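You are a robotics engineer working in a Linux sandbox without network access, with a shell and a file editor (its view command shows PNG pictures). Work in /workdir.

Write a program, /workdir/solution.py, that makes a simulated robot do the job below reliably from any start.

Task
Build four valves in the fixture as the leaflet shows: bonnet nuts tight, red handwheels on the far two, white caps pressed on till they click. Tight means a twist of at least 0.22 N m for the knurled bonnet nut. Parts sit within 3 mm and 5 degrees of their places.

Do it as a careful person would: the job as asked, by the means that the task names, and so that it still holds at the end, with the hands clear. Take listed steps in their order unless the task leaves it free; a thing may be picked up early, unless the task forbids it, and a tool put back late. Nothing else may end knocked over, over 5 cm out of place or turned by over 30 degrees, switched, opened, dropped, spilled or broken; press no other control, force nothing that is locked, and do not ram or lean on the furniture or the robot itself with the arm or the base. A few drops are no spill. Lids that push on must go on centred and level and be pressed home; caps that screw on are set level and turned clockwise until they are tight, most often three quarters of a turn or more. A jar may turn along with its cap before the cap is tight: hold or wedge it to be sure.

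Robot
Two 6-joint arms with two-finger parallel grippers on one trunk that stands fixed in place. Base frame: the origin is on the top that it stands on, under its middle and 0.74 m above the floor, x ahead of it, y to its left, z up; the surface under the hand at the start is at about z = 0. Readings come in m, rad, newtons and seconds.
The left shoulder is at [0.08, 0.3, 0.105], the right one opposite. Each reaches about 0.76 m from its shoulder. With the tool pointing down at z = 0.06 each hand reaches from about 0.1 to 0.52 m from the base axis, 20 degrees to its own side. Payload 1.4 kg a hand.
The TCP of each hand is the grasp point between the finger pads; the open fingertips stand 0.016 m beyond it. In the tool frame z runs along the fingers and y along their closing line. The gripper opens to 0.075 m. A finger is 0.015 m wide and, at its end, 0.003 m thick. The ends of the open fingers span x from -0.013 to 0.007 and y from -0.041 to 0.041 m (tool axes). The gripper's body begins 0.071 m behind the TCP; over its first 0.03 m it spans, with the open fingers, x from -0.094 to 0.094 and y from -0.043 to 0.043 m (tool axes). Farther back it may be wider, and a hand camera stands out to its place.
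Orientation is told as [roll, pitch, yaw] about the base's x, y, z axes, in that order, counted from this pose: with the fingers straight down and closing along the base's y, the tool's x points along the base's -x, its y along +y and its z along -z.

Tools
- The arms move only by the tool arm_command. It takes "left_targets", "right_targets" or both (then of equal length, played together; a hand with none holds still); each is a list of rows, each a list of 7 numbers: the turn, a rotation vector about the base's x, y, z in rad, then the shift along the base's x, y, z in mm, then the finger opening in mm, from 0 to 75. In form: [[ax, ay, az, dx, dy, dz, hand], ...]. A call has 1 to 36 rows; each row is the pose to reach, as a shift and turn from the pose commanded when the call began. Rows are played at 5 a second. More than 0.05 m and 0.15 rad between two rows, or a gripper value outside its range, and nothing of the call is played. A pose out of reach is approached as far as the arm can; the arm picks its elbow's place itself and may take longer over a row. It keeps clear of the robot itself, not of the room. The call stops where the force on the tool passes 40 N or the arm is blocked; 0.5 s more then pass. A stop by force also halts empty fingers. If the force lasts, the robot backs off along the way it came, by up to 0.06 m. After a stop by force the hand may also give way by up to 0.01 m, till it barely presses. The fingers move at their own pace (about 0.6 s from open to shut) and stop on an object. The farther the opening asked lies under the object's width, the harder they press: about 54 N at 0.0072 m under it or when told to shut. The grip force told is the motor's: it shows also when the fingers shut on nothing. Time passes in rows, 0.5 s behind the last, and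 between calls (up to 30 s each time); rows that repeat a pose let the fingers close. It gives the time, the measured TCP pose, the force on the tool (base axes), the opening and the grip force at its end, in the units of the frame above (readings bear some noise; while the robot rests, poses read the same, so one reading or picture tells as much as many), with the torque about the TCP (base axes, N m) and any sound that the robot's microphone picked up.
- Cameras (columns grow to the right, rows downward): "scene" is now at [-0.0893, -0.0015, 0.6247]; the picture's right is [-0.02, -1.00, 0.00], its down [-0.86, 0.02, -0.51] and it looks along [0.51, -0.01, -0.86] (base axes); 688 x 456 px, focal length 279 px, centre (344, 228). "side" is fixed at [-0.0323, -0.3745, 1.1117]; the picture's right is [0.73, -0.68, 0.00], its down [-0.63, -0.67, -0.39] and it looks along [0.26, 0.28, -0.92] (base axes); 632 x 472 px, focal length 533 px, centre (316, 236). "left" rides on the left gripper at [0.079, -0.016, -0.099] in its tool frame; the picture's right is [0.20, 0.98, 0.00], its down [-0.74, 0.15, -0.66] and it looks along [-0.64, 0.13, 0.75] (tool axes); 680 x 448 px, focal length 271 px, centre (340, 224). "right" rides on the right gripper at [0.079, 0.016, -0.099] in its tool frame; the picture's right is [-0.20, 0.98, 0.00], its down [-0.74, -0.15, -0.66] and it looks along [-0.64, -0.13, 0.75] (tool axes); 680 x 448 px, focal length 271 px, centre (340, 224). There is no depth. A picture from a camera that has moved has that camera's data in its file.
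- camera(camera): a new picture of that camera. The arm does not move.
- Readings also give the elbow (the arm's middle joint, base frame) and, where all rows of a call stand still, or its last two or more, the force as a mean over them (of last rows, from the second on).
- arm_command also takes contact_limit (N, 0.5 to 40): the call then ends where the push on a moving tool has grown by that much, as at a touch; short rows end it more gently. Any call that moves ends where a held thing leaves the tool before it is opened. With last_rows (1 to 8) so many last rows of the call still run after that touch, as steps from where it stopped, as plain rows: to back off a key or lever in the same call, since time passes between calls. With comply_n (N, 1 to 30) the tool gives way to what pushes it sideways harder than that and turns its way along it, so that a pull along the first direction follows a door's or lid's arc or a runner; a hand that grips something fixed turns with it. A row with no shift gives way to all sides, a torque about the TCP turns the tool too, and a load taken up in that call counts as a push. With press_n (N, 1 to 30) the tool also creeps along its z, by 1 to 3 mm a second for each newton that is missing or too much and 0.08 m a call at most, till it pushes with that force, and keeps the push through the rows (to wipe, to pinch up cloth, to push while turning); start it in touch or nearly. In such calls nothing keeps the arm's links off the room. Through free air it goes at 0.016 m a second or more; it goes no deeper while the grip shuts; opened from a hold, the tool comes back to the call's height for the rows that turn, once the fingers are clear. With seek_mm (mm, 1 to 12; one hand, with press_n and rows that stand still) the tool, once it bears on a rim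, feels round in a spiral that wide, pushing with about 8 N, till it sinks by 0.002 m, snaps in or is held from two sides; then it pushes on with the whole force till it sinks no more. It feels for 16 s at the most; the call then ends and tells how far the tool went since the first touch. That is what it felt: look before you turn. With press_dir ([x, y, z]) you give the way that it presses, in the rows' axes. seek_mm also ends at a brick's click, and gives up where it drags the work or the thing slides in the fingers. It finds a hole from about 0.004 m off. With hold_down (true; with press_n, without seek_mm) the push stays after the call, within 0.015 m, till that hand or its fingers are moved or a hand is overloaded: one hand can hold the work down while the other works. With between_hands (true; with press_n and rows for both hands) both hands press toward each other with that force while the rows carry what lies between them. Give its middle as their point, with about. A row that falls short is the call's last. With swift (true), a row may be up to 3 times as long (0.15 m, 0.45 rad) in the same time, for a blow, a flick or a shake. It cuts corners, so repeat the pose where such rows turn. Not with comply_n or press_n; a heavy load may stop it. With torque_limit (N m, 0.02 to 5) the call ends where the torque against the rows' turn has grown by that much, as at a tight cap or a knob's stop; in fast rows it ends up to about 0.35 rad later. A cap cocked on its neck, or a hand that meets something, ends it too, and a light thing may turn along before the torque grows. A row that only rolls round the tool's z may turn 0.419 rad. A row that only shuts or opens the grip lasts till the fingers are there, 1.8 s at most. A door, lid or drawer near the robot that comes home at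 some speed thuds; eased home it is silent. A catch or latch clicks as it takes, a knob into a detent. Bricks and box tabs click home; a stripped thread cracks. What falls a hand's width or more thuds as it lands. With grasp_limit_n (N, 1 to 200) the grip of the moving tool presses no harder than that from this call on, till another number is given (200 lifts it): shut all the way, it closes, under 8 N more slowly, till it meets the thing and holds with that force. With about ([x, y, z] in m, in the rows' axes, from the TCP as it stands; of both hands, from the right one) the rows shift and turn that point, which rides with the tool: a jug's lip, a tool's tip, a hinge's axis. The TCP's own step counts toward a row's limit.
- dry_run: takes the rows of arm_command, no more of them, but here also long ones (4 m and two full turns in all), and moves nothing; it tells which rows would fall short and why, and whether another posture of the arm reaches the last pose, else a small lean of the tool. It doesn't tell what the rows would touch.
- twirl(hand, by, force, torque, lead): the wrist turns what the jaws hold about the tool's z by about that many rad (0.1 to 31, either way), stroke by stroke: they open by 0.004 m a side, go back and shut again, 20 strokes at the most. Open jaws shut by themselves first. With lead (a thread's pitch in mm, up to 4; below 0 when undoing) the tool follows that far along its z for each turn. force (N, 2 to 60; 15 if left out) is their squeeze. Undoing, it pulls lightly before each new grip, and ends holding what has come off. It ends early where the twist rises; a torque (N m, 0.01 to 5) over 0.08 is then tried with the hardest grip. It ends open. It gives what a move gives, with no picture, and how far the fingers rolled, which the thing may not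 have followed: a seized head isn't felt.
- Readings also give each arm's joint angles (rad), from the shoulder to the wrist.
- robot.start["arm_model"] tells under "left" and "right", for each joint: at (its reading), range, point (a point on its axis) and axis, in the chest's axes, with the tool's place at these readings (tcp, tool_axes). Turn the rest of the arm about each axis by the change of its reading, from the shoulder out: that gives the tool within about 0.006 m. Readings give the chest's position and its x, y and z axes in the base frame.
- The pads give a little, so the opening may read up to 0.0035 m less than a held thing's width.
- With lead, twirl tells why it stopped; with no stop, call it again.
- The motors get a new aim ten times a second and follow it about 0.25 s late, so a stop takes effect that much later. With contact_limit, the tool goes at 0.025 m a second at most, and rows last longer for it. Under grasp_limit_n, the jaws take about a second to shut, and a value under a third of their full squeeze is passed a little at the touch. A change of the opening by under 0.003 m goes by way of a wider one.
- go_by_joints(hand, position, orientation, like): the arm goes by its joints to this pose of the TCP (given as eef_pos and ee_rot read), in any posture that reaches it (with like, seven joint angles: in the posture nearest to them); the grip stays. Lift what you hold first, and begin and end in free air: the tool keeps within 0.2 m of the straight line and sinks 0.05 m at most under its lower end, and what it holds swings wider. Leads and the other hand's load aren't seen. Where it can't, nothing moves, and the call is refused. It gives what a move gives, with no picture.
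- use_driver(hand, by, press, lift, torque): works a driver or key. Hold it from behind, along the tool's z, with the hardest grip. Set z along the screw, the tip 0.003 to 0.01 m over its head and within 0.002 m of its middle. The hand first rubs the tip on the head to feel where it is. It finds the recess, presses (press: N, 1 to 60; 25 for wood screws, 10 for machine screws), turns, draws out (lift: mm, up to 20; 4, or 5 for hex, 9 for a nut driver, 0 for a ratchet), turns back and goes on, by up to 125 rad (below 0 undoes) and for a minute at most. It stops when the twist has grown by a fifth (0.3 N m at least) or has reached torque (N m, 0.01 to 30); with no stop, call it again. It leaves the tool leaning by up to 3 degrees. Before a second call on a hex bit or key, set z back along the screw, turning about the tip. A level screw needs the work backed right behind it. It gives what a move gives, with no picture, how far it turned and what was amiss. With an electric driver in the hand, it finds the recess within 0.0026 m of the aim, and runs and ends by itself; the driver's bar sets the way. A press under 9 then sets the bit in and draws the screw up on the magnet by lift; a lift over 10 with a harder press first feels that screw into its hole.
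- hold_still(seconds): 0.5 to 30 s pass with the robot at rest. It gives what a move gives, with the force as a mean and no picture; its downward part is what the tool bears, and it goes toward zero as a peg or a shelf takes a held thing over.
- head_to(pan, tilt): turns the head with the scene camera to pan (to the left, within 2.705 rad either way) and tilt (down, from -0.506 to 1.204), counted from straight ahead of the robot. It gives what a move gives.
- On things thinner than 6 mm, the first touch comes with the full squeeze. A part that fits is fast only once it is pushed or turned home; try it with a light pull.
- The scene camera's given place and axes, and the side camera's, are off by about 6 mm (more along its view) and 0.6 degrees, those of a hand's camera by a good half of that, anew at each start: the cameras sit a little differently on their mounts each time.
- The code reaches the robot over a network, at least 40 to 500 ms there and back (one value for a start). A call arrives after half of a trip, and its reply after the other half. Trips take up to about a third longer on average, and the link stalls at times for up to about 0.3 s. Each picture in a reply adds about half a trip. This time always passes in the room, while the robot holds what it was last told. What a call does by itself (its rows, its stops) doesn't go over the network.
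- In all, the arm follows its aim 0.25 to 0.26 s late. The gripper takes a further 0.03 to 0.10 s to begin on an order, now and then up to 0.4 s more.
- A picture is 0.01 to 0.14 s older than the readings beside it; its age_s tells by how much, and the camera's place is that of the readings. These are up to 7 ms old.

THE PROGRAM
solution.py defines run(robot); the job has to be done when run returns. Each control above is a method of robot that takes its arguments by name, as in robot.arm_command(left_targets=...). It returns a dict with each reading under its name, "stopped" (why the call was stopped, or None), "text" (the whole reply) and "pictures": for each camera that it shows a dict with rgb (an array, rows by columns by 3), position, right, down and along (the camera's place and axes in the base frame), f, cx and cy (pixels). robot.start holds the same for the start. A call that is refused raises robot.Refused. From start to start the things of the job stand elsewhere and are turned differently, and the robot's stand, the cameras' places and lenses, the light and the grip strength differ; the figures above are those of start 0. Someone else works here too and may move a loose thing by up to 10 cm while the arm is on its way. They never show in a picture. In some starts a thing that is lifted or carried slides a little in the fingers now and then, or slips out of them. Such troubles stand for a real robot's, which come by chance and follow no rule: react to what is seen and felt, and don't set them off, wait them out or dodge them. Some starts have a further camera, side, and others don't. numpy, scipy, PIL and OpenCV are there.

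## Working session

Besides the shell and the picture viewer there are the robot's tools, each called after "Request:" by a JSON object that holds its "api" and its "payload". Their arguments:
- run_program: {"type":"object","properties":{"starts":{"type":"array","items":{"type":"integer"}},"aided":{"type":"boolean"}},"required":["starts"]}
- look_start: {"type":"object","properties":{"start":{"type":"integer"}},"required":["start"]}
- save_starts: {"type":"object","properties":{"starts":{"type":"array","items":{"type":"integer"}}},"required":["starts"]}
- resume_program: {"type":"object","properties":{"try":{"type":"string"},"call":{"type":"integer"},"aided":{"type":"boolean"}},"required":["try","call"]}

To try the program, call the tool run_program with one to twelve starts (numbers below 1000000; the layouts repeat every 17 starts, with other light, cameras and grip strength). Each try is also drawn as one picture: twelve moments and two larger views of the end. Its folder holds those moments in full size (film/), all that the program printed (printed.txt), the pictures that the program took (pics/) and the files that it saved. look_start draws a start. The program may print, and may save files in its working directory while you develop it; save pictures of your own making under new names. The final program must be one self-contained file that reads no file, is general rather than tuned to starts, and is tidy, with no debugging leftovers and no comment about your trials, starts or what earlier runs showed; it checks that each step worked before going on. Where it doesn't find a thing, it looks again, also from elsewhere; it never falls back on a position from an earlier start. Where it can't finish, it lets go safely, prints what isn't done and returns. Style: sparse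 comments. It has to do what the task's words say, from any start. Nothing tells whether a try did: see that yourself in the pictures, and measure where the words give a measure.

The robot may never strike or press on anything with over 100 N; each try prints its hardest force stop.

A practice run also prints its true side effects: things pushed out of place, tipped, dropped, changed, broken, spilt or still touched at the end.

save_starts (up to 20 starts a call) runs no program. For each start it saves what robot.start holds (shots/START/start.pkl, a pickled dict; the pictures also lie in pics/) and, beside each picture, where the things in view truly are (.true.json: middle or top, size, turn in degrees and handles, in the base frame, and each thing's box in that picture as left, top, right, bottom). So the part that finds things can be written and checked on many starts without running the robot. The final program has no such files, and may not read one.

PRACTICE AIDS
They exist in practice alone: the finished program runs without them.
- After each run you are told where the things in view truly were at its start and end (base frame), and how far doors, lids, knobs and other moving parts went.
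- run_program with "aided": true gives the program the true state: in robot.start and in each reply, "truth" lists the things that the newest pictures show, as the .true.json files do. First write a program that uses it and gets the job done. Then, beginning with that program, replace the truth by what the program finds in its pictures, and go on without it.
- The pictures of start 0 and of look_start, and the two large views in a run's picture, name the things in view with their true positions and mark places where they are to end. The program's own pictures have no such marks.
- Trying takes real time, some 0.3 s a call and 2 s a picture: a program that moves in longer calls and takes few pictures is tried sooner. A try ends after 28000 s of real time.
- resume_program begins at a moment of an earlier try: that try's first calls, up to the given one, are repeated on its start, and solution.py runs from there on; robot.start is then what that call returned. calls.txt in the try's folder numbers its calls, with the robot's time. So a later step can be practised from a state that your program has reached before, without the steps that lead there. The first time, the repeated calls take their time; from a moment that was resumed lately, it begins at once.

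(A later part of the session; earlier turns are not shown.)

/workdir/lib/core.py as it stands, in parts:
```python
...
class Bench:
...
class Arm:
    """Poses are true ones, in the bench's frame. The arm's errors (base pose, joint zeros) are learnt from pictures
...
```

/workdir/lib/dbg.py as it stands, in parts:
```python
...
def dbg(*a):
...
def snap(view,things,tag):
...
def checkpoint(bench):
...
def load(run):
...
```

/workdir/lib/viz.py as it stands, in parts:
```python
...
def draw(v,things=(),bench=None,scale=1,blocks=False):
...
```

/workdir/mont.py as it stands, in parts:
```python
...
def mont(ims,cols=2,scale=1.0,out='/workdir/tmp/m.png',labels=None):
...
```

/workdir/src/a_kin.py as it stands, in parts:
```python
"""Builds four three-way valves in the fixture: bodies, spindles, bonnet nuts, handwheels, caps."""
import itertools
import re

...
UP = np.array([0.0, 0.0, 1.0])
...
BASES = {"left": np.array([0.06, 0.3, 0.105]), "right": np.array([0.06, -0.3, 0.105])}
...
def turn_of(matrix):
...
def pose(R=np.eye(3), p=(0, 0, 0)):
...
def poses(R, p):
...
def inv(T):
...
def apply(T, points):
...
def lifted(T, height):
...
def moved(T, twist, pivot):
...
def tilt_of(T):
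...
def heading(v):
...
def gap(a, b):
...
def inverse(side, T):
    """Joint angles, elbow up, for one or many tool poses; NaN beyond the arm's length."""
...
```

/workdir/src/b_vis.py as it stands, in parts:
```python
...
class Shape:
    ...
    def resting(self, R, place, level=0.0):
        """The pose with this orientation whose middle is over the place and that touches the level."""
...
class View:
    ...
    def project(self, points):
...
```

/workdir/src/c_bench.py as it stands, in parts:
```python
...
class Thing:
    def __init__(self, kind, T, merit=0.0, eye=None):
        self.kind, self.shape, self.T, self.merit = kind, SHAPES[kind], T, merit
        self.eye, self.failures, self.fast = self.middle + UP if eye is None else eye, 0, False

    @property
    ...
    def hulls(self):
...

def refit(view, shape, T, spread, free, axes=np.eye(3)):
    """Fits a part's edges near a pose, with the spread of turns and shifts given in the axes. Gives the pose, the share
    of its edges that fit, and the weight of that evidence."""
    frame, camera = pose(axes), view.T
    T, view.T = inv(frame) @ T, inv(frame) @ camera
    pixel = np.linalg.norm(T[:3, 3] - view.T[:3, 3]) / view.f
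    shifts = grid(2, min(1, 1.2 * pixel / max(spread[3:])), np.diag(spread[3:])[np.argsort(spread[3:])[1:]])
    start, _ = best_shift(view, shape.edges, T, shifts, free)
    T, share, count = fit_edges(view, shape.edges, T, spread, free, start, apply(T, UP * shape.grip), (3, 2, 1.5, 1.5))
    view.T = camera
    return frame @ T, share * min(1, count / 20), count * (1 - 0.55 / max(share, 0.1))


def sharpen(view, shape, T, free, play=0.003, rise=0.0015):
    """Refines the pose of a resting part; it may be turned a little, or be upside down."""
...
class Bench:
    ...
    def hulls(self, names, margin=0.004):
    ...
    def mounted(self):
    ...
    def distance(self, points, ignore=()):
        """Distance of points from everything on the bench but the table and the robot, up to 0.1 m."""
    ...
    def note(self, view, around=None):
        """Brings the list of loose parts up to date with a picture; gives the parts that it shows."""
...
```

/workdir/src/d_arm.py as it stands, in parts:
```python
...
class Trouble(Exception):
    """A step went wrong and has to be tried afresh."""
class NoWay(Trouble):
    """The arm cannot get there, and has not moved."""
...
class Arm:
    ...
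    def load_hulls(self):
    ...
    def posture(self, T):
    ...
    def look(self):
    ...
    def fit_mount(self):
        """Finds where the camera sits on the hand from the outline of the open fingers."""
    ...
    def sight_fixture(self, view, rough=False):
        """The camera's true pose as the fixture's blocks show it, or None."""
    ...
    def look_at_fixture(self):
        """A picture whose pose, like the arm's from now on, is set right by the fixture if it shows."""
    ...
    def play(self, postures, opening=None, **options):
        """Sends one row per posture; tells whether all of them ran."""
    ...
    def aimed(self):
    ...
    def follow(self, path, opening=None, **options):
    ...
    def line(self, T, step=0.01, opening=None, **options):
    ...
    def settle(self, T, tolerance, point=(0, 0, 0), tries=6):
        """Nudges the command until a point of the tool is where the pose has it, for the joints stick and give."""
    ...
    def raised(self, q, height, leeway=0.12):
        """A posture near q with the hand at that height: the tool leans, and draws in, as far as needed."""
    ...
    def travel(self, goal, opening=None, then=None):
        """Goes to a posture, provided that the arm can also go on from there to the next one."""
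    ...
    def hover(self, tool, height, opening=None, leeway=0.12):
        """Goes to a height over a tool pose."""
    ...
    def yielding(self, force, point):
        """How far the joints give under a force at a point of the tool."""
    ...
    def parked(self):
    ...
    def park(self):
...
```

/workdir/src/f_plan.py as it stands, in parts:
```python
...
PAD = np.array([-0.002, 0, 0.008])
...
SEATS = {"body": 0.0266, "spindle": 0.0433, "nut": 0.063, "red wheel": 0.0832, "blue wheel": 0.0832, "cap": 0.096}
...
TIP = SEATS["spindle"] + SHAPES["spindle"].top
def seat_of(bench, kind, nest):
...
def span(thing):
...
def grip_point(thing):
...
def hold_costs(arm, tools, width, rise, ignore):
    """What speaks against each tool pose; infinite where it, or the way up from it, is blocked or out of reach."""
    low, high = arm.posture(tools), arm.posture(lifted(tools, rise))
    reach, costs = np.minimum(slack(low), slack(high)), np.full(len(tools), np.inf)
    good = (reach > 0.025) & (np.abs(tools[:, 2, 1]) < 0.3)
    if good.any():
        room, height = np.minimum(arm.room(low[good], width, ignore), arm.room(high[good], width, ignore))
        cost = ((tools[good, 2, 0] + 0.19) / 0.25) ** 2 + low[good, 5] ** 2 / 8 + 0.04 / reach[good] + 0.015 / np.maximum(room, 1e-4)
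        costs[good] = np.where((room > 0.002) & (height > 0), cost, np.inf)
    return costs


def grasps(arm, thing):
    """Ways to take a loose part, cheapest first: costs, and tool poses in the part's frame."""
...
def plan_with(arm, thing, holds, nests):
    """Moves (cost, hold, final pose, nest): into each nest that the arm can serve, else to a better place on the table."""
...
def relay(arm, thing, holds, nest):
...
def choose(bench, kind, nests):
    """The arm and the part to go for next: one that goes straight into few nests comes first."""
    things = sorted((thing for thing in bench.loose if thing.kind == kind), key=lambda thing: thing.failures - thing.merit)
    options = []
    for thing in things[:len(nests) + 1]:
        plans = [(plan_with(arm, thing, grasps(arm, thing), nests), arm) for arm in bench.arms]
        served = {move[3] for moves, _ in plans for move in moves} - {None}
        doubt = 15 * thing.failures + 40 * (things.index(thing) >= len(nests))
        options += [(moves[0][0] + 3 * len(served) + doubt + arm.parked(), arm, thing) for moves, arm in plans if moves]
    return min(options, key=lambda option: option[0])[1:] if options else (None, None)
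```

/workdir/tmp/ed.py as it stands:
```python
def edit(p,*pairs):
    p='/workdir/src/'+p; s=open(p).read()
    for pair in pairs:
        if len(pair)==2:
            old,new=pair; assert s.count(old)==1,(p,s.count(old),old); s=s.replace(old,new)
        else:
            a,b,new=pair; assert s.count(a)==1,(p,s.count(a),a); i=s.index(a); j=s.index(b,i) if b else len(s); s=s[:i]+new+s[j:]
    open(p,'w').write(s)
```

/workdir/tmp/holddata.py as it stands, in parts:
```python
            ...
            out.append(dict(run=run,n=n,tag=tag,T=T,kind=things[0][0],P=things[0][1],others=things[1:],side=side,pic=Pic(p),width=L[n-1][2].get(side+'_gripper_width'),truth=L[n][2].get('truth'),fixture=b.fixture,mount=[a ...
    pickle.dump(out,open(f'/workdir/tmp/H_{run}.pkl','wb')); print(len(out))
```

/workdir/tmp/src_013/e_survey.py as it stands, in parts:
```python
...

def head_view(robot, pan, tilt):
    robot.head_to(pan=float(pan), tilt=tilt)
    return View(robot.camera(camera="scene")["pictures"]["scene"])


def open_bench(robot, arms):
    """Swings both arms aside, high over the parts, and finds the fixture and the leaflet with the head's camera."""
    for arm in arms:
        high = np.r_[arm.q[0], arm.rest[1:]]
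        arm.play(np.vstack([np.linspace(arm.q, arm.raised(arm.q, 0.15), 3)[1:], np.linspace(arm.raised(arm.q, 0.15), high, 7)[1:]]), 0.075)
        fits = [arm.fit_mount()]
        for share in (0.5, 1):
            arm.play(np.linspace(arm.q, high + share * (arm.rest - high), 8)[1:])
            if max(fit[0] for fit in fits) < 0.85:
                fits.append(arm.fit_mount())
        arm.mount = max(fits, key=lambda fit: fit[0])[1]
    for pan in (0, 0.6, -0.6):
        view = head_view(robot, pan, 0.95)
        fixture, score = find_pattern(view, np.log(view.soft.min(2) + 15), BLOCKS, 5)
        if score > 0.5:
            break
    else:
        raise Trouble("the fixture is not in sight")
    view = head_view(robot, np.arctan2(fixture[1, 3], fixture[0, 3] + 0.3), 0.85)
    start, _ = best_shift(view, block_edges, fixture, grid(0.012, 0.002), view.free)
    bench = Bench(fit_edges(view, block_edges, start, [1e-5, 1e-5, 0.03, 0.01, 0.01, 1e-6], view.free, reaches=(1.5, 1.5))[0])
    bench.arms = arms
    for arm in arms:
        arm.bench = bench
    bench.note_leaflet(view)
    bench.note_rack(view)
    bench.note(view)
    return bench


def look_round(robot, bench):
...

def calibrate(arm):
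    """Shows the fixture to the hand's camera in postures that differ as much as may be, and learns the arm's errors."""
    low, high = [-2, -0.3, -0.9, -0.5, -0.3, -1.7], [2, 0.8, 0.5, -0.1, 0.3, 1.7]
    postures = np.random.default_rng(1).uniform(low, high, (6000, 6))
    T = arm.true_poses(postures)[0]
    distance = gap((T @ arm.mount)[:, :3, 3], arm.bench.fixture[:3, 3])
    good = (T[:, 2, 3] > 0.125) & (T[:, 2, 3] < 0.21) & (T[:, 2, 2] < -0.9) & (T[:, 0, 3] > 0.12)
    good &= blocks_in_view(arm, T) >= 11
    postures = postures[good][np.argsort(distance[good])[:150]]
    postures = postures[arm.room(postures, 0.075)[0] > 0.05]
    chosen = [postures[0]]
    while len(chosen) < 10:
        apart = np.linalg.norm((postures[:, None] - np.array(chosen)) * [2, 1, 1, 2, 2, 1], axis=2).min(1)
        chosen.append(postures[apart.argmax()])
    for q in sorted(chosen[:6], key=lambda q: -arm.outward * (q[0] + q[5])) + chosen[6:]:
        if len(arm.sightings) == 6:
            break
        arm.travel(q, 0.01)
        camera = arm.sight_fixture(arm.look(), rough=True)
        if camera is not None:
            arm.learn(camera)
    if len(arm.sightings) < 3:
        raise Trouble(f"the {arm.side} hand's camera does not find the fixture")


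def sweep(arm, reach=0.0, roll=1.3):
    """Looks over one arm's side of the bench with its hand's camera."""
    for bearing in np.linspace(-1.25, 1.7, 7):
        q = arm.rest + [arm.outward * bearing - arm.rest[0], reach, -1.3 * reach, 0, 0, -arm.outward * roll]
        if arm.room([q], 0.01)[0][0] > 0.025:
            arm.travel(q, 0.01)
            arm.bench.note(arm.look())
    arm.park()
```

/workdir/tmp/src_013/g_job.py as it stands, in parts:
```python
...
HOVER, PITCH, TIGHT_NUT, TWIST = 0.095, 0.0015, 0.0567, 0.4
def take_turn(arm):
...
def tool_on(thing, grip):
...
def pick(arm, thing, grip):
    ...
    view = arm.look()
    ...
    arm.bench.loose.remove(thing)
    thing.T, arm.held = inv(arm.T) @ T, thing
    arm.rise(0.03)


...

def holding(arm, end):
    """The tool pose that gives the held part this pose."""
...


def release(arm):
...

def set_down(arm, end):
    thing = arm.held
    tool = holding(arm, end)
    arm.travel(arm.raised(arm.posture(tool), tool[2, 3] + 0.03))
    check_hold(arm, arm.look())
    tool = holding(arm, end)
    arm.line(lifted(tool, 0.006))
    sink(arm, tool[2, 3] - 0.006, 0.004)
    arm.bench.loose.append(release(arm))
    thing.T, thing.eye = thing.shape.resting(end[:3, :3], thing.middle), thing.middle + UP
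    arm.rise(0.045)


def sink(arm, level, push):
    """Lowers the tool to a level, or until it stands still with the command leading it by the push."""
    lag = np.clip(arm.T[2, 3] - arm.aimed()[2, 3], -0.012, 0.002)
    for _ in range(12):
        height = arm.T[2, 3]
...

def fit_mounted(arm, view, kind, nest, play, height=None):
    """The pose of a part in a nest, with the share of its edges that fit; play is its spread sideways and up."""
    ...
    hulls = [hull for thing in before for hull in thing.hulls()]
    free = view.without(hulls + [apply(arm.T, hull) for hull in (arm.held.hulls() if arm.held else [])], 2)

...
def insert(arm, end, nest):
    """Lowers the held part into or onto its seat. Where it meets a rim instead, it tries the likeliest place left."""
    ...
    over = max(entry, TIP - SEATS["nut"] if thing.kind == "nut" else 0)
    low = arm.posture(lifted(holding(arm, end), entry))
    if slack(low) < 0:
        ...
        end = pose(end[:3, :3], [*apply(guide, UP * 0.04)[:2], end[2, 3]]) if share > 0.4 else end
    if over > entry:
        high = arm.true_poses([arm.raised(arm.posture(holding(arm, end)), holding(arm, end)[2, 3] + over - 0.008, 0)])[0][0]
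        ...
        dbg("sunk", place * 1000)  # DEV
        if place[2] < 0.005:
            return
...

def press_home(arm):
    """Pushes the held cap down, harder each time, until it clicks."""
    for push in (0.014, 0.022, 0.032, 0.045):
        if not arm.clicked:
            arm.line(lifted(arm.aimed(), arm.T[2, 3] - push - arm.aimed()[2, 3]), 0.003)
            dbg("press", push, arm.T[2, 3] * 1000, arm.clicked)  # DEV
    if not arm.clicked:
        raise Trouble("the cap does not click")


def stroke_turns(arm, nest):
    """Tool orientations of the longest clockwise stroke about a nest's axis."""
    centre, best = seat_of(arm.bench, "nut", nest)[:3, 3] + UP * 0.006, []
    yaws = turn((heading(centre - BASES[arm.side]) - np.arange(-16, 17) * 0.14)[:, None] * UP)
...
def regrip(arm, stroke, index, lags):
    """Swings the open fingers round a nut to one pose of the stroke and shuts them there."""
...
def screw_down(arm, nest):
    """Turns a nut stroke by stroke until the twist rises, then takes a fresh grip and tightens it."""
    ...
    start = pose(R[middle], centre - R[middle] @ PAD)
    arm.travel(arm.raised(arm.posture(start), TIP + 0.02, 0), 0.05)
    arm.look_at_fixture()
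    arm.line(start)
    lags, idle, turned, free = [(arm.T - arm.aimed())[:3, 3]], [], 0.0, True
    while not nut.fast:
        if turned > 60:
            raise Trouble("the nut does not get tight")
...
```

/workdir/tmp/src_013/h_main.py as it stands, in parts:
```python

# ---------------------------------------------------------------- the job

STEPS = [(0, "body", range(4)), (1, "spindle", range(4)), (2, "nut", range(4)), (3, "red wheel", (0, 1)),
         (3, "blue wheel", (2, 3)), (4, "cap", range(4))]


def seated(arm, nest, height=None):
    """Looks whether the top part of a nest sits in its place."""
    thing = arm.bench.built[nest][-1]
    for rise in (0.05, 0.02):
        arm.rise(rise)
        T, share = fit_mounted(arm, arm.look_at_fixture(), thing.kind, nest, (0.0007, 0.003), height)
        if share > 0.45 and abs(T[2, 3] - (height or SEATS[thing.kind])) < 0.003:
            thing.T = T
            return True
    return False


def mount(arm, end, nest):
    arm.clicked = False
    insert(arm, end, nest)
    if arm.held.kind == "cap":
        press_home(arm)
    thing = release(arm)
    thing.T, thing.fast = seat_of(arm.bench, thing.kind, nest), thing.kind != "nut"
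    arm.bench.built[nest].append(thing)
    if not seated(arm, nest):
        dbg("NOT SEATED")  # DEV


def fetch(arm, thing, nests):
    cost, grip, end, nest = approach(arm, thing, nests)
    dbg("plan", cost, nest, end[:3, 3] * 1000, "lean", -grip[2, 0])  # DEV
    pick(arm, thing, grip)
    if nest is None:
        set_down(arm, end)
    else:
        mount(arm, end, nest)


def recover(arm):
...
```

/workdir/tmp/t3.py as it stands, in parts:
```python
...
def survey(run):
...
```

```bash
cd /workdir; grep -hE "tighten|SCREW|stroke .* False|crack" runs/013_start{2,4,5}/trace.txt | cut -c1-120 | awk '{printf "%s | ", $0} /SCREW/{printf "\n"}' | sed 's/\[[^]]*\]//g; s/tighten/t/g' | cut -c1-420; sed -n '/^301/,/^345/p' runs/013_start2/trace.txt | cut -c1-150 | head -30
```

```text
297 SCREW left 2 | 
325 stroke 30 22.17 False 36.40  -0.05 | 331 t 0.05 0.13 0.09  0.14 | 332 t 0.10 0.38 0.09  0.11 | 333 t 0.15 0.39 0.09  0.08 | 334 t 0.20 0.52 0.09  0.05 | 364 SCREW left 3 | 
395 stroke 30 22.18 False 36.00  -0.07 | 401 t 0.05 0.06 0.10  0.13 | 402 t 0.10 0.27 0.10  0.11 | 403 t 0.15 0.40 0.10  0.08 | 404 t 0.20 0.55 0.10  0.04 | 442 SCREW right 1 | 
472 stroke 29 22.19 False 36.00  0.03 | 478 t 0.05 0.15 0.11  0.22 | 479 t 0.10 0.33 0.11  0.20 | 480 t 0.15 0.50 0.11  0.16 | 481 t 0.20 0.69 0.11  0.13 | 505 SCREW right 0 | 
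559 stroke 16 22.20 False 35.60  0.00 | 565 t 0.05 0.14 0.11  0.08 | 566 t 0.10 0.38 0.11  0.06 | 567 t 0.15 0.48 0.11  0.02 | 568 t 0.20 0.62 0.11  -0.01 | 457 SCREW left 2 | 
486 stroke 31 22.16 False 35.60  -0.08 | 492 t 0.05 0.17 0.09  0.21 | 493 t 0.10 0.32 0.09  0.19 | 494 t 0.15 0.48 0.09  0.16 | 495 t 0.20 0.61 0.09  0.13 | 563 SCREW left 3 | 
596 stroke 30 22.44 False 36.00  -0.01 | 600 t 0.05 0.09 0.11  0.20 | 601 t 0.10 0.36 0.11  0.17 | 602 t 0.15 0.43 0.11  0.14 | 603 t 0.20 0.47 0.11  0.11 | 604 t 0.25 0.54 0.11  0.06 | 644 SCREW left 0 | 
673 stroke 30 22.24 False 35.60  -0.13 | 679 t 0.05 0.15 0.13  0.23 | 680 t 0.10 0.45 0.13  0.21 | 681 t 0.15 0.63 0.13  0.18 | 844 SCREW left 2 | 
875 stroke 31 22.19 False 36.40  -0.12 | 881 t 0.05 0.15 0.10  0.23 | 882 t 0.10 0.28 0.10  0.21 | 883 t 0.15 0.43 0.10  0.17 | 884 t 0.20 0.53 0.10  0.14 | 933 SCREW left 0 | 
966 stroke 29 22.20 False 35.40  -0.01 | 972 t 0.05 0.20 0.11  0.23 | 973 t 0.10 0.32 0.11  0.21 | 974 t 0.15 0.44 0.11  0.18 | 975 t 0.20 0.57 0.11  0.14 | 1004 SCREW right 3 | 
1035 stroke 30 22.20 False 36.00  -0.06 | 1040 t 0.05 0.18 0.10  0.14 | 1041 t 0.10 0.34 0.10  0.12 | 1042 t 0.15 0.45 0.10  0.08 | 1043 t 0.20 0.57 0.10  0.05 | 
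```

```bash
cd /workdir; python3 - <<'E'
import sys; sys.path.insert(0,'/workdir/tmp')
from ed import edit
edit('e_survey.py',
 ('def head_view','def open_bench','''def lookout(bearing, reach=0.0, roll=0.0):
    """A posture with the hand high over the bench."""
    return np.array([bearing, reach - 0.2, 0.32 - 1.3 * reach, -0.2, 0, roll])


def head_view(robot, pan, tilt):
    robot.head_to(pan=float(pan), tilt=tilt)
    return View(robot.camera(camera="scene")["pictures"]["scene"])


'''),
 ('        high = np.r_[arm.q[0], arm.rest[1:]]','        arm.mount = max','''        up, high, aside = arm.raised(arm.q, 0.15), lookout(arm.q[0]), lookout(arm.rest[0] / 2)
        arm.play(np.vstack([np.linspace(arm.q, up, 3)[1:], np.linspace(up, high, 7)[1:]]), 0.075)
        fits = [arm.fit_mount()]
        for q in (aside, arm.rest):
            arm.play(np.linspace(arm.q, q, 8)[1:])
            if max(fit[0] for fit in fits) < 0.85:
                fits.append(arm.fit_mount())
'''),
 ('    postures = postures[arm.room(postures, 0.075)[0] > 0.05]\n','    postures = postures[np.min(arm.room(postures, 0.075), 0) > 0.045]\n'),
 ('''        arm.travel(q, 0.01)
        camera = arm.sight_fixture(arm.look(), rough=True)
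''','''        camera = arm.sight_fixture(arm.look(), rough=True) if visit(arm, q, 0.01) else None
'''),
 ('def calibrate(arm):','''def visit(arm, q, opening=None):
    """Goes to a posture for a look, if there is room; tells whether it did."""
    if np.min(arm.room([q], arm.width)) > 0.025:
        with contextlib.suppress(NoWay):
            arm.travel(q, opening)
            return True
    return False


def calibrate(arm):'''),
 ('        q = arm.rest + [arm.outward * bearing',None,'''        if visit(arm, lookout(arm.outward * bearing, reach, -arm.outward * roll), 0.01):
            arm.bench.note(arm.look())
    arm.park()


def look_near(arm, place):
    """Looks at a place from high up and from two sides."""
    base = BASES[arm.side]
    bearing = np.clip(heading(place - base) * arm.outward, -1.25, 2) * arm.outward
    for roll in (1.3, -1.3):
        if visit(arm, lookout(bearing, np.clip(4 * (gap(place, base) - 0.28), 0, 0.8), roll)):
            arm.bench.note(arm.look())
'''))
edit('a_kin.py',('import itertools\n','import contextlib\nimport itertools\n'))
edit('f_plan.py',
 ('    good = (reach > 0.025)','    return costs\n','''    good = (reach > 0.025) & (np.abs(tools[:, 2, 1]) < 0.3)
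    for q in arm.barred:
        good &= np.abs((low - q) * [2, 2, 2, 1, 1, 0.5]).max(1) > 0.15
    if good.any():
        room, height, apart = np.minimum(arm.room(low[good], width, ignore), arm.room(high[good], width, ignore))
        cost = ((tools[good, 2, 0] + 0.19) / 0.25) ** 2 + low[good, 5] ** 2 / 8 + 0.04 / reach[good]
        cost += 0.015 / np.maximum(room, 1e-4) + (np.maximum(0.065 - apart, 0) / 0.01) ** 2
        costs[good] = np.where((room > 0.002) & (height > 0) & (apart > 0.01), cost, np.inf)
'''),
 ('    things = sorted((thing for thing in bench.loose if thing.kind == kind), key=lambda thing: thing.failures - thing.merit)\n',
  '''    things = [thing for thing in bench.loose if thing.kind == kind and thing.failures < 6]
    things.sort(key=lambda thing: thing.failures / 4 - thing.merit)
'''),
 ('    for thing in things[:len(nests) + 1]:','    for thing in things[:len(nests) + 2]:'))
edit('g_job.py',
 ('def refit(view','def holding','''def confirm(arm, thing):
    """Looks whether a loose part is still there, and notes where exactly."""
    kind, place, view = thing.kind, thing.middle, arm.look()
    seen = arm.bench.note(view, place)
    if thing not in seen and thing in arm.bench.loose:
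        T, share = sharpen(view, thing.shape, thing.T, view.free, 0.005)
        if share > 0.6:
            thing.T, seen = T, [thing]
    dbg("hover", kind, thing in seen, thing.kind, place * 1000, (thing.middle - place) * 1000, thing.merit, tilt_of(thing.T))  # DEV
    snap(view, seen, "hover")  # DEV
    return thing in seen and thing.kind == kind


def approach(arm, thing, nests):
    """Brings the open hand over a loose part until its camera confirms it; gives the move planned for it."""
    looks = 0
    for _ in range(25):
        moves = plan_with(arm, thing, grasps(arm, thing), nests)
        if not moves:
            break
        before = arm.T
        with contextlib.suppress(NoWay):
            arm.hover(tool_on(thing, moves[0][1]), max(HOVER, thing.middle[2] + 0.05), span(thing))
            if looks > 2 or (looks and gap(arm.T[:3, 3], before[:3, 3]) < 0.025):
                return moves[0]
            looks += 1
            if not confirm(arm, thing):
                thing.merit -= 0.3
                raise Trouble("the part is not where it was seen")
    raise NoWay(f"no grasp on the {thing.kind}")


def pick(arm, thing, grip):
    R = tool_on(thing, grip)[:3, :3]
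    arm.line(lifted(tool_on(thing, grip), 0.012), 0.015)
    view = arm.look()
    T, share = sharpen(view, thing.shape, thing.T, view.free)
    dbg("close look", (T - thing.T)[:3, 3] * 1000, T[2, 3] * 1000, share)  # DEV
    snap(view, [Thing(thing.kind, T)], "close")  # DEV
    if share < 0.35:
        raise Trouble(f"the {thing.kind} is not between the fingers")
    thing.T, turned_over = T, T[:3, 2] @ thing.T[:3, 2] < 0
    if turned_over:
        raise Trouble(f"the {thing.kind} lies the other way round")
    tool = pose(R, grip_point(thing) - R @ PAD)
    arm.line(pose(p=tool[:3, 3] - arm.T[:3, 3]) @ arm.aimed())
    arm.settle(tool, 0.0015, PAD, 3)
    arm.grip(0)
    dbg("grip", arm.width * 1000, (arm.T - tool)[:3, 3] * 1000, arm.q)  # DEV
    if not -0.0055 < arm.width - thing.shape.width < 0.003:
        raise Trouble(f"the fingers did not close on the {thing.kind}")
    view = arm.look()
    centred = pose(p=-arm.T[:3, 1] * apply(inv(arm.T), grip_point(thing))[1]) @ thing.T
    T, share = sharpen(view, thing.shape, centred, view.free, 0.0015, 0.0007)
    T = T if share > 0.4 and T[:3, 2] @ centred[:3, 2] > 0 else centred
    dbg("held", (T - centred)[:3, 3] * 1000, T[2, 3] * 1000, tilt_of(T), share)  # DEV
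    snap(view, [Thing(thing.kind, T)], "held")  # DEV
    arm.bench.loose.remove(thing)
    thing.T, arm.held = inv(arm.T) @ T, thing
    arm.rise(0.03)


def check_hold(arm, view):
    """Follows the held part if it has slid in the fingers. A cap shows too little of itself to tell a swing."""
    thing, T, axes = arm.held, arm.T @ arm.held.T, arm.T[:3, :3]
    firm = refit(view, thing.shape, T, [0.005, 0.01, 0.01, 0.0005, 0.0004, 0.0005], view.free, axes)
    swings, spread = ((0,), 0.01) if thing.kind == "cap" else ((0, -0.12, 0.12, -0.25, 0.25), 0.06)
    slid = max((refit(view, thing.shape, moved(T, np.r_[swing * axes[:, 1], 0, 0, 0], apply(arm.T, PAD)),
                      [0.01, spread, 0.03, 0.002, 0.0004, 0.004], view.free, axes) for swing in swings), key=lambda fit: fit[1])
    T, share, _ = slid if slid[1] > max(0.55, firm[1] + 0.2) else firm
    dbg("hold", firm[1], slid[1], "SLID" * (T is slid[0]), (inv(arm.T) @ T - thing.T)[:3, 3] * 1000, turn_of((inv(arm.T) @ T @ inv(thing.T))[:3, :3]))  # DEV
    snap(view, [Thing(thing.kind, T)] + arm.bench.mounted(), "hold")  # DEV
    thing.T = inv(arm.T) @ T
    return share


'''),
 ('def set_down(arm, end):','def sink','''def set_down(arm, end):
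    thing = arm.held
    arm.hover(holding(arm, end), HOVER)
    view, middle = arm.look(), apply(end, thing.shape.middle)
    check_hold(arm, view)
    arm.bench.note(view, middle)
    if arm.bench.distance(middle[None])[0] < thing.shape.radius + 0.005:
        raise NoWay("the place is taken")
    tool = holding(arm, end)
    arm.line(lifted(tool, 0.006), 0.012)
    sink(arm, tool[2, 3] - 0.006, 0.005)
    arm.bench.loose.append(release(arm))
    thing.T, thing.eye = thing.shape.resting(end[:3, :3], thing.middle), thing.middle + UP
    arm.rise(0.045)


'''),
 ('hulls + [apply(arm.T, hull) for hull in (arm.held.hulls() if arm.held else [])], 2)','hulls + arm.load_hulls(), 2)'),
 ('    low = arm.posture(lifted(holding(arm, end), entry))','    if over > entry:','''    arm.hover(holding(arm, end), holding(arm, end)[2, 3] + over + 0.014, leeway=0)
    view = arm.look_at_fixture()
    if check_hold(arm, view) < 0.25:
        raise Trouble(f"the {thing.kind} has turned in the fingers")
    for below in arm.bench.built[nest][1::2] or arm.bench.built[nest]:
        guide, share = fit_mounted(arm, view, below.kind, nest, (0.001, 0.0002))
        if share > 0.45:
            end = pose(end[:3, :3], [*apply(guide, UP * below.shape.grip)[:2], end[2, 3]])
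            break
'''),
 ('        if place[2] < 0.005:','        if place[2] < (0.008 if thing.kind == "body" else 0.005):'),
 ('def press_home(arm):','def stroke_turns','''def press_home(arm):
    """Pushes the held cap straight down, harder each time, until it clicks."""
    foot, start = arm.held.T[:3, 3], inverse(arm.side, arm.aim)
    place = apply(arm.T, foot)
    for force in (3, 6, 10, 14, 18):
        if not arm.clicked and gap(apply(arm.T, foot), place) < 0.003:
            arm.play([start + arm.yielding(-UP * force * share, foot) for share in (0.8, 1)])
            dbg("press", force, (apply(arm.T, foot) - place) * 1000, arm.clicked)  # DEV
    if not arm.clicked:
        raise Trouble("the cap does not click")


'''),
 ('''    arm.travel(arm.raised(arm.posture(start), TIP + 0.02, 0), 0.05)
''','''    arm.hover(start, TIP + 0.02, 0.05, 0)
'''),
 ('''    while not nut.fast:
''','''    if nut.failures:
        # It may have started cocked: back it off first.
        stroke = poses(R, centre - R @ PAD)
        regrip(arm, stroke, len(R) - 1, lags)
        arm.follow(pose(p=-np.mean(lags, 0)) @ stroke[::-1])
        arm.play([arm.q], 0.05)
    while not nut.fast:
'''))
open('src/h_main.py','w').write('''

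# ---------------------------------------------------------------- the job

STEPS = [(0, "body", range(4)), (1, "spindle", range(4)), (2, "nut", range(4)), (3, "red wheel", (0, 1)),
         (3, "blue wheel", (2, 3)), (4, "cap", range(4))]
NEST_NAMES = ["far left", "far right", "near left", "near right"]


def seated(arm, nest, height=None):
    """Draws the hand back and looks whether the top part of a nest sits in its place."""
    thing = arm.bench.built[nest][-1]
    for rise in (0.05, 0.015, 0.015):
        arm.rise(rise)
        thing.T, thing.merit = fit_mounted(arm, arm.look_at_fixture(), thing.kind, nest, (0.0007, 0.003), height)
        if thing.merit > 0.4 and abs(thing.T[2, 3] - (height or SEATS[thing.kind])) < 0.003:
            return True
    return False


def mount(arm, end, nest):
    arm.clicked = False
    insert(arm, end, nest)
    if arm.held.kind == "cap":
        press_home(arm)
    thing = release(arm)
    thing.T, thing.fast = seat_of(arm.bench, thing.kind, nest), thing.kind != "nut"
    arm.bench.built[nest].append(thing)
    if not seated(arm, nest):
        arm.bench.loose.append(arm.bench.built[nest].pop())
        raise Trouble(f"the {thing.kind} does not sit right")
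    thing.failures = 0


def fetch(arm, thing, nests):
    _, grip, end, nest = approach(arm, thing, nests)
    dbg("plan", _, nest, end[:3, 3] * 1000, "lean", -grip[2, 0])  # DEV
    pick(arm, thing, grip)
    if nest is None:
        set_down(arm, end)
        thing.failures += 0.7
    else:
        mount(arm, end, nest)


def fasten(arm, nut, nests):
    screw_down(arm, nests[0])
    if not seated(arm, nests[0], TIGHT_NUT):
        nut.fast = False
        raise Trouble("the nut has not gone down")


def recover(arm):
    """Lifts the hand clear after a trouble, puts down what it holds and looks at the place again."""
    for _ in range(8):
        try:
            place = arm.T[:3, 3]
            arm.play([arm.q], None if arm.held else arm.width + 0.012 * (arm.opening < 0.005))
            with contextlib.suppress(Trouble):
                arm.rise(max(0.135 - place[2], 0.01) if place[2] > 0.06 else 0.05)
            if not arm.held:
                return look_near(arm, place)
            moves = relay(arm, Thing(arm.held.kind, arm.T @ arm.held.T), (np.zeros(1), inv(arm.held.T)[None]), 0)
            return set_down(arm, moves[0][2] if moves else arm.held.origin)
        except Trouble as trouble:
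            dbg("TROUBLE in recover", trouble)  # DEV
            print(f"{arm.side} arm: {trouble}")
    raise Trouble(f"the {arm.side} arm cannot free itself")


def search(bench, attempt):
    """Looks for parts with the head, then with each hand, from other places at each attempt."""
    for arm in bench.arms:
        arm.park()
    if attempt % 3 == 0:
        look_round(bench.arms[0].robot, bench)
    else:
        for arm in bench.arms:
            sweep(arm, *{1: (0.0, -1.3), 2: (0.6, 1.3), 4: (0.6, -1.3), 5: (0.3, 0.0)}[attempt])


def do_step(bench, level, kind, nests):
    searches = 0
    for arm in bench.arms:
        arm.barred.clear()
    for _ in range(40):
        checkpoint(bench)  # DEV
        for arm in bench.arms:
            arm.drift = np.eye(4)
        todo = [nest for nest in nests if not all(thing.fast for thing in bench.built[nest])]
        if todo:
            arm = max(bench.arms, key=lambda arm: len(stroke_turns(arm, todo[0])) - 5 * arm.parked())
            work, thing = fasten, bench.built[todo[0]][-1]
        else:
            todo = [nest for nest in nests if len(bench.built[nest]) <= level]
            if not todo:
                return
            work, (arm, thing) = fetch, choose(bench, kind, todo)
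        if (thing.failures if thing else searches) >= 6:
            break
        try:
            dbg(work.__name__.upper(), *((arm.side, kind, thing.middle * 1000) if thing else ("SEARCH", kind, [t.middle.round(3) for t in bench.loose if t.kind == kind])))  # DEV
            if thing:
                take_turn(arm)
                work(arm, thing, todo)
            else:
                searches += 1
                search(bench, searches - 1)
        except Trouble as trouble:
            dbg("TROUBLE", trouble)  # DEV
            print(f"{trouble}; trying again")
            if thing:
                thing.failures += 1
            for arm in bench.arms:
                if not arm.parked():
                    recover(arm)
    raise Trouble(f"not every {kind} could be found and fitted")


def report(bench):
    for level, kind, nests in STEPS:
        missing = [NEST_NAMES[nest] for nest in nests if not bench or sum(thing.fast for thing in bench.built[nest]) <= level]
        print(f"{kind}: " + ("NOT DONE at " + ", ".join(missing) if missing else "done"))


def run(robot):
    arms, bench = [Arm(robot, side) for side in BASES], None
    try:
        bench = open_bench(robot, arms)
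        look_round(robot, bench)
        for arm in arms:
            calibrate(arm)
            sweep(arm)
        for step in STEPS:
            do_step(bench, *step)
    except (Trouble, robot.Refused) as trouble:
        dbg("GIVING UP", trouble)  # DEV
        print(f"giving up: {trouble}")
    for arm in arms if bench else ():
        with contextlib.suppress(Trouble, robot.Refused):
            if arm.held:
                recover(arm)
            arm.park()
    report(bench)
''')
edit('g_job.py',('    thing.T, arm.held = inv(arm.T) @ T, thing\n','    thing.origin, thing.T, arm.held = T, inv(arm.T) @ T, thing\n'))
edit('c_bench.py',('        self.eye, self.failures, self.fast = self.middle + UP if eye is None else eye, 0, False\n','        self.eye = self.middle + UP if eye is None else eye\n        self.origin, self.failures, self.fast = T, 0, False\n'))
E
python3 build.py; cat tmp/t3.py tmp/t5.py
```

```text
import sys; sys.path[:0]=['/workdir/lib','/workdir']
from dbg import *
from core import *
from viz import *
from mont import mont
NAMES={'nickel-plated valve body':'body','valve spindle':'spindle','red handwheel':'red wheel','blue handwheel':'blue wheel','knurled bonnet nut':'nut','white spindle cap':'cap'}
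def survey(run):
    L=load(run); r=Replay(L)
    arms=[Arm(r,s) for s in BASES]; b=open_bench(r,arms); views=[]
    sc=Bench.note_rack(b,View(L[r.n][2]['pictures']['scene'])) if b.rack is None else 1
    for n in range(r.n+1,min(len(L),72)):
        name,kw,o=L[n]
        if name=='arm_command':
            for a in arms: a.read(o)
        if name=='camera':
            if kw['camera']=='scene': v=View(o['pictures']['scene'])
            else:
                a=arms[kw['camera']=='right']; r.n=n-1; v=a.look()
                if abs(a.q[1:]-a.rest[1:]).max()>0.08:
                    c=a.sight_fixture(v,True)
                    if c is not None: a.learn(c)
                    else: print('  no sight',n)
                    continue
            s=b.note(v); views.append((n,v,[Thing(t.kind,t.T,t.merit) for t in s]))
    return L,b,views,sc
if __name__=='__main__':
  for st in sys.argv[1:]:
    L,b,views,sc=survey('006_start'+st)
    tr=L[0][2]['truth']
    if isinstance(tr,dict): tr=sum(tr.values(),[])
    T=[(NAMES[t['name']],np.array(t['centre'])) for t in tr if t['name'] in NAMES]
    print(st,'rack',round(sc,2),b.leaflet is not None,[sum(t.kind==k for t in b.loose) for k in SHAPES])
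    for k,p in T:
        if not any(t.kind==k and gap(t.middle,p)<0.03 for t in b.loose): print('   missed',k,p)
    for t in b.loose:
        if not any(t.kind==k and gap(t.middle,p)<0.03 for k,p in T) and (t.kind not in('cap','nut')) or not t.upright: print('   extra',t.kind,t.middle.round(3),round(t.merit,2),round(tilt_of(t.T),2))
    pickle.dump((b,[(n,v.rgb,v.T,v.f,v.centre,s) for n,v,s in views]),open(f'tmp/sv{st}.pkl','wb'))
    cv2.imwrite(f'tmp/sv{st}.png',draw(views[2][1],b.loose,b))
import sys; sys.path[:0]=['/workdir/lib','/workdir']
from dbg import *
from core import *
for st in (0,6,8,13):
    b=pickle.load(open(f'tmp/sv{st}.pkl','rb'))[0]
    for level,kind,nests in STEPS:
        t=time.time(); a,th=choose(b,kind,list(nests)); t=time.time()-t
        print(st,kind,round(t,2),a and a.side,[[(round(m[0]),m[3]) for m in plan_with(a,x,grasps(a,x),list(nests))[:1]] for x in b.loose if x.kind==kind for a in b.arms])
```

```bash
cd /workdir; sed -i 's/if abs(a.q\[1:\]-a.rest\[1:\]).max()>0.08:/if abs(a.q[1:5]-lookout(0)[1:5]).max()>0.08:/' tmp/t3.py; (python3 tmp/t3.py 0 1 3 6 > tmp/o1.txt 2>&1 &  python3 tmp/t3.py 8 10 13 16 > tmp/o2.txt 2>&1; wait); cat tmp/o1.txt tmp/o2.txt; sed -i 's/for st in (0,6,8,13)/for st in sys.argv[1:]/' tmp/t5.py; python3 tmp/t5.py 0 1 3 10 16
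```

```text
0 rack 1 True [4, 4, 4, 2, 2, 4]
Traceback (most recent call last):
  File "/workdir/tmp/t3.py", line 38, in <module>
    cv2.imwrite(f'tmp/sv{st}.png',draw(views[2][1],b.loose,b))
                                  ~~~~^^^^^^^^^^^^^^^^^^^^^^^
  File "/workdir/lib/viz.py", line 16, in draw
    for T,box in bench.boxes():
        ^^^^^
ValueError: too many values to unpack (expected 2)
8 rack 1 True [3, 5, 4, 2, 2, 5]
   missed body [0.17  0.313 0.025]
   extra spindle [0.53  0.336 0.011] 0.6 1.8
Traceback (most recent call last):
  File "/workdir/tmp/t3.py", line 38, in <module>
    cv2.imwrite(f'tmp/sv{st}.png',draw(views[2][1],b.loose,b))
                                  ~~~~^^^^^^^^^^^^^^^^^^^^^^^
  File "/workdir/lib/viz.py", line 16, in draw
    for T,box in bench.boxes():
        ^^^^^
ValueError: too many values to unpack (expected 2)
0 body 1.64 left [[(2, 2)], [(3, 3)], [(33, None)], [(4, 1)], [(5, 2)], [(6, 1)], [], [(3, 3)]]
0 spindle 2.73 right [[(2, 2)], [(1, 3)], [(2, 2)], [(2, 3)], [(2, 2)], [(31, None)], [(2, 2)], [(32, None)]]
0 nut 4.04 right [[(2, 2)], [(2, 3)], [], [(1, 3)], [(34, None)], [(2, 3)], [], [(1, 3)]]
0 red wheel 0.75 right [[], [(1, 1)], [], [(1, 1)]]
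0 blue wheel 0.57 right [[], [(1, 3)], [], [(1, 3)]]
0 cap 1.79 left [[(51, None)], [(68, None)], [(1, 2)], [], [(2, 2)], [], [(2, 2)], []]Traceback (most recent call last):
  File "/workdir/tmp/t5.py", line 7, in <module>
    t=time.time(); a,th=choose(b,kind,list(nests)); t=time.time()-t
                        ~~~~~~^^^^^^^^^^^^^^^^^^^^
  File "/workdir/lib/core.py", line 1169, in choose
    plans = [(plan_with(arm, thing, grasps(arm, thing), nests), arm) for arm in bench.arms]
                                    ~~~~~~^^^^^^^^^^^^
  File "/workdir/lib/core.py", line 1103, in grasps
    costs = hold_costs(arm, tools, span(thing), 0.012, [thing]) + 0.1 * (1 - R[:, :, 1] @ arm.T[:3, 1])
            ~~~~~~~~~~^^^^^^^^^^^^^^^^^^^^^^^^^^^^^^^^^^^^^^^^^
  File "/workdir/lib/core.py", line 1087, in hold_costs
    for q in arm.barred:
             ^^^^^^^^^^
AttributeError: 'Arm' object has no attribute 'barred'. Did you mean: 'parked'?
```

```bash
cd /workdir; sed -i 's/for T,box in bench.boxes():/for T,box in bench.boxes().values():/' lib/viz.py; (python3 tmp/t3.py 0 1 3 6 > tmp/o1.txt 2>&1 &  python3 tmp/t3.py 8 10 13 16 > tmp/o2.txt 2>&1; wait); cat tmp/o1.txt tmp/o2.txt; python3 tmp/t5.py 1 3 8 10 16
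```

```text
0 rack 1 True [4, 4, 4, 2, 2, 4]
1 rack 1 True [3, 2, 4, 2, 2, 6]
   missed body [0.484 0.385 0.025]
   missed spindle [0.22  0.519 0.032]
   missed spindle [0.279 0.539 0.032]
3 rack 1 True [4, 3, 4, 2, 2, 4]
   missed spindle [0.136 0.178 0.015]
   extra spindle [0.2   0.373 0.032] 1.13 0.0
6 rack 1 True [4, 4, 4, 2, 2, 4]
8 rack 1 True [3, 5, 4, 2, 2, 5]
   missed body [0.17  0.313 0.025]
   extra spindle [0.53  0.336 0.011] 0.6 1.8
10 rack 1 True [2, 4, 4, 1, 2, 4]
   missed red wheel [ 0.378 -0.684  0.007]
   missed body [ 0.155 -0.418  0.025]
   missed body [ 0.127 -0.532  0.025]
   extra spindle [ 0.031 -0.137  0.015] 0.4 1.38
13 rack 1 True [4, 5, 4, 2, 2, 4]
   extra spindle [0.429 0.124 0.01 ] 0.7 1.8
16 rack 1 True [2, 4, 3, 1, 2, 5]
   missed red wheel [ 0.287 -0.62   0.007]
   missed body [ 0.204 -0.333  0.025]
   missed body [ 0.119 -0.451  0.025]
   extra cap [ 0.205 -0.3    0.008] 0.76 1.57
1 body 1.62 right [[(21, 2)], [(4, 3)], [(2, 0)], [(4, 3)], [(3, 2)], [(2, 3)]]
1 spindle 0.99 left [[(1, 2)], [], [(1, 2)], []]
1 nut 2.49 left [[(3, 2)], [(5, 3)], [(1, 2)], [(2, 3)], [], [(1, 3)], [(32, None)], [(2, 3)]]
1 red wheel 0.56 right [[(2, 0)], [(2, 1)], [], [(2, 1)]]
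1 blue wheel 0.58 right [[], [(1, 3)], [(33, None)], [(2, 3)]]
1 cap 2.64 left [[(1, 2)], [(3, 3)], [(1, 2)], [], [(1, 2)], [], [(1, 2)], [(36, None)], [(2, 2)], [], [(2, 2)], []]
3 body 1.53 right [[(2, 2)], [(2, 3)], [(2, 2)], [(2, 3)], [(4, 3)], [(2, 3)], [(2, 2)], []]
3 spindle 1.55 left [[(2, 2)], [(3, 3)], [(1, 2)], [(49, None)], [(1, 2)], [(37, None)]]
3 nut 1.67 right [[(2, 2)], [(1, 3)], [(33, None)], [(2, 3)], [], [(2, 3)], [], [(4, 3)]]
3 red wheel 0.49 right [[], [(2, 1)], [(2, 0)], [(2, 1)]]
3 blue wheel 0.54 right [[(37, None)], [(1, 3)], [], [(1, 3)]]
3 cap 1.59 left [[(2, 2)], [], [(2, 2)], [(4, 3)], [(2, 2)], [(37, None)], [(1, 2)], []]
8 body 1.29 left [[(6, 0)], [(2, 3)], [(2, 3)], [(2, 3)], [(2, 2)], []]
8 spindle 2.15 left [[(2, 2)], [(34, None)], [(2, 2)], [], [(3, 2)], [], [(1, 2)], [], [(58, None)], []]
8 nut 2.13 left [[(1, 2)], [(2, 3)], [(2, 2)], [(2, 3)], [(2, 2)], [(2, 3)], [], [(32, None)]]
8 red wheel 0.37 left [[], [(4, 1)], [(1, 0)], [(5, 1)]]
8 blue wheel 0.35 right [[], [(3, 3)], [(30, None)], [(3, 3)]]
8 cap 2.33 left [[(2, 2)], [(3, 3)], [(2, 2)], [(7, 3)], [(2, 2)], [(37, None)], [(1, 2)], [], [(1, 2)], []]
10 body 2.63 left [[(29, None)], [(2, 3)], [(5, 2)], [(33, None)]]
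10 spindle 2.1 right [[], [], [(29, None)], [(3, 3)], [(29, None)], [(29, None)], [], [(2, 3)]]
10 nut 1.37 right [[(5, 2)], [(2, 3)], [], [(2, 3)], [], [(32, None)], [], [(32, None)]]
10 red wheel 0.25 right [[], [(1, 1)]]
10 blue wheel 0.37 right [[], [(1, 2)], [], [(4, 3)]]
10 cap 2.7 right [[(32, None)], [(3, 2)], [(28, None)], [(1, 2)], [(35, None)], [(2, 2)], [(37, None)], [(2, 3)]]
16 body 1.28 left [[(3, 2)], [(2, 3)], [(2, 2)], [(29, None)]]
16 spindle 2.26 left [[(2, 2)], [(1, 3)], [(3, 2)], [(2, 3)], [(4, 2)], [(4, 3)], [(4, 2)], [(30, None)]]
16 nut 1.6 right [[], [(1, 3)], [], [(1, 3)], [(5, 2)], [(2, 3)]]
16 red wheel 0.27 right [[], [(1, 1)]]
16 blue wheel 0.45 right [[], [(1, 3)], [], [(31, None)]]
16 cap 1.78 left [[(18, 2)], [(11, 3)], [], [(57, None)], [(2, 2)], [(34, None)], [(3, 2)], [(5, 3)], [], [(1, 3)]]
```

```bash
cd /workdir; cat > tmp/t6.py <<'E'
# t6.py start x,y ... : crops of the survey views round a place
import sys; sys.path[:0]=['/workdir/lib','/workdir']
from dbg import *
from viz import *
from mont import mont
ims=[];lab=[]
for st,p in zip(sys.argv[1::2],sys.argv[2::2]):
    b,views=pickle.load(open(f'tmp/sv{st}.pkl','rb')); p=np.r_[[float(x) for x in p.split(',')],0.02]; print(st,len(views))
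    for n,rgb,T,f,c,s in views:
        v=View(dict(rgb=rgb,f=f,cx=c[0]+.5,cy=c[1]+.5,right=T[:3,0],down=T[:3,1],along=T[:3,2],position=T[:3,3]))
        u=v.project(p)
        if 5<u[0]<rgb.shape[1]-5 and 5<u[1]<rgb.shape[0]-5:
            im=cv2.copyMakeBorder(draw(v,s,b,scale=2),100,100,100,100,0); x,y=(u*2).astype(int)
            ims.append(im[y:y+200,x:x+200]); lab.append(f'{st} {n}')
mont(ims,7,1,labels=lab)
E
python3 tmp/t6.py 3 0.136,0.178 10 0.031,-0.137 10 0.155,-0.418 1 0.484,0.385 16 0.204,-0.333
```

```text
3 11
10 3
10 3
1 5
16 12
```

View /workdir/tmp/m.png

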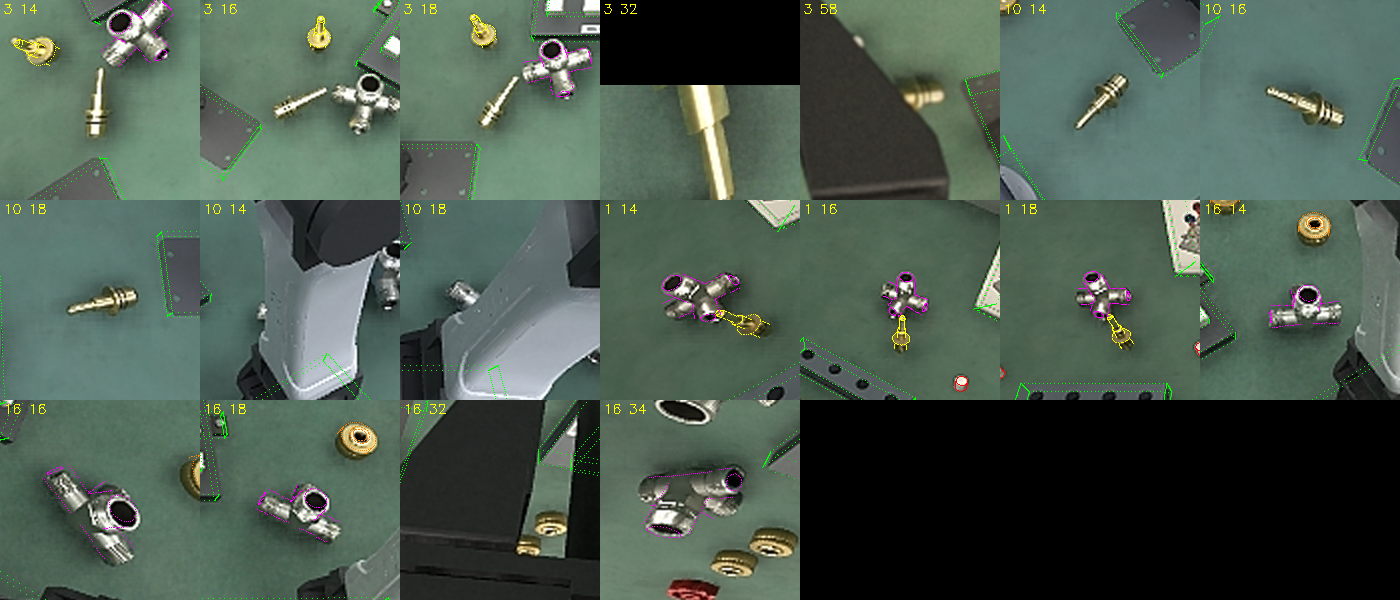

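```bash
cd /workdir; python3 - <<'E'
import json,glob
for st in range(17):
    seen=set()
    for f in glob.glob(f'shots/{st}/pics/*.true.json'):
        d=json.load(open(f))
        for t in (d if isinstance(d,list) else d.get('things',d)):
            if t.get('tilt',0)>5 and str(t['centre']) not in seen: print(st,t); seen.add(str(t['centre']))
E
cat > tmp/t7.py <<'E'
import sys; sys.path[:0]=['/workdir/lib','/workdir','/workdir/tmp']
from t3 import *
import core
st=sys.argv[1]; p=np.array([float(x) for x in sys.argv[2].split(',')]); ims=[];lab=[]
old=Bench.note
def note(self,v,around=None):
    f=lambda:[(t.kind,round(t.merit,2)) for t in self.loose if gap(t.middle,p)<0.05]
    a=f(); r=old(self,v,around); b=f()
    if a!=b: print(self.arms[0].robot.n,a,b)
    if [k for k,_ in a]!=[k for k,_ in b] and a: ims.append(draw(v,r,self)); lab.append(self.arms[0].robot.n)
    return r
Bench.note=note
survey('006_start'+st); cv2.imwrite(sys.argv[3],np.vstack(ims))
E
python3 tmp/t7.py 16 0.204,-0.333 tmp/a.png; python3 tmp/t7.py 1 0.484,0.385 tmp/b.png; python3 mont.py 2 1 tmp/a.png tmp/b.png
```

```text
3 {'name': 'valve spindle', 'centre': [0.136, 0.178, 0.015], 'size': [0.026, 0.026, 0.064], 'yaw': -115.0, 'tilt': 78, 'foot_top_z': [-0.01, 0.039], 'box': [270, 286, 287, 314]}
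10 {'name': 'valve spindle', 'centre': [0.033, -0.14, 0.015], 'size': [0.026, 0.026, 0.064], 'yaw': 6.0, 'tilt': 78, 'foot_top_z': [-0.01, 0.039], 'box': [240, 352, 271, 364]}
16 {'name': 'valve spindle', 'centre': [0.42, 0.029, 0.037], 'size': [0.026, 0.026, 0.064], 'yaw': 88.0, 'tilt': 12, 'foot_top_z': [0.002, 0.071], 'box': [251, 135, 262, 151]}
12 [] [('body', np.float64(0.48))]
12 [('body', np.float64(0.48))] [('body', np.float64(0.51))]
60 [('body', np.float64(0.51))] [('cap', np.float64(0.76))]
12 [] [('body', np.float64(0.18))]
12 [('body', np.float64(0.18))] [('body', np.float64(0.2))]
34 [('body', np.float64(0.2))] [('cap', np.float64(0.65)), ('cap', np.float64(0.42))]
```

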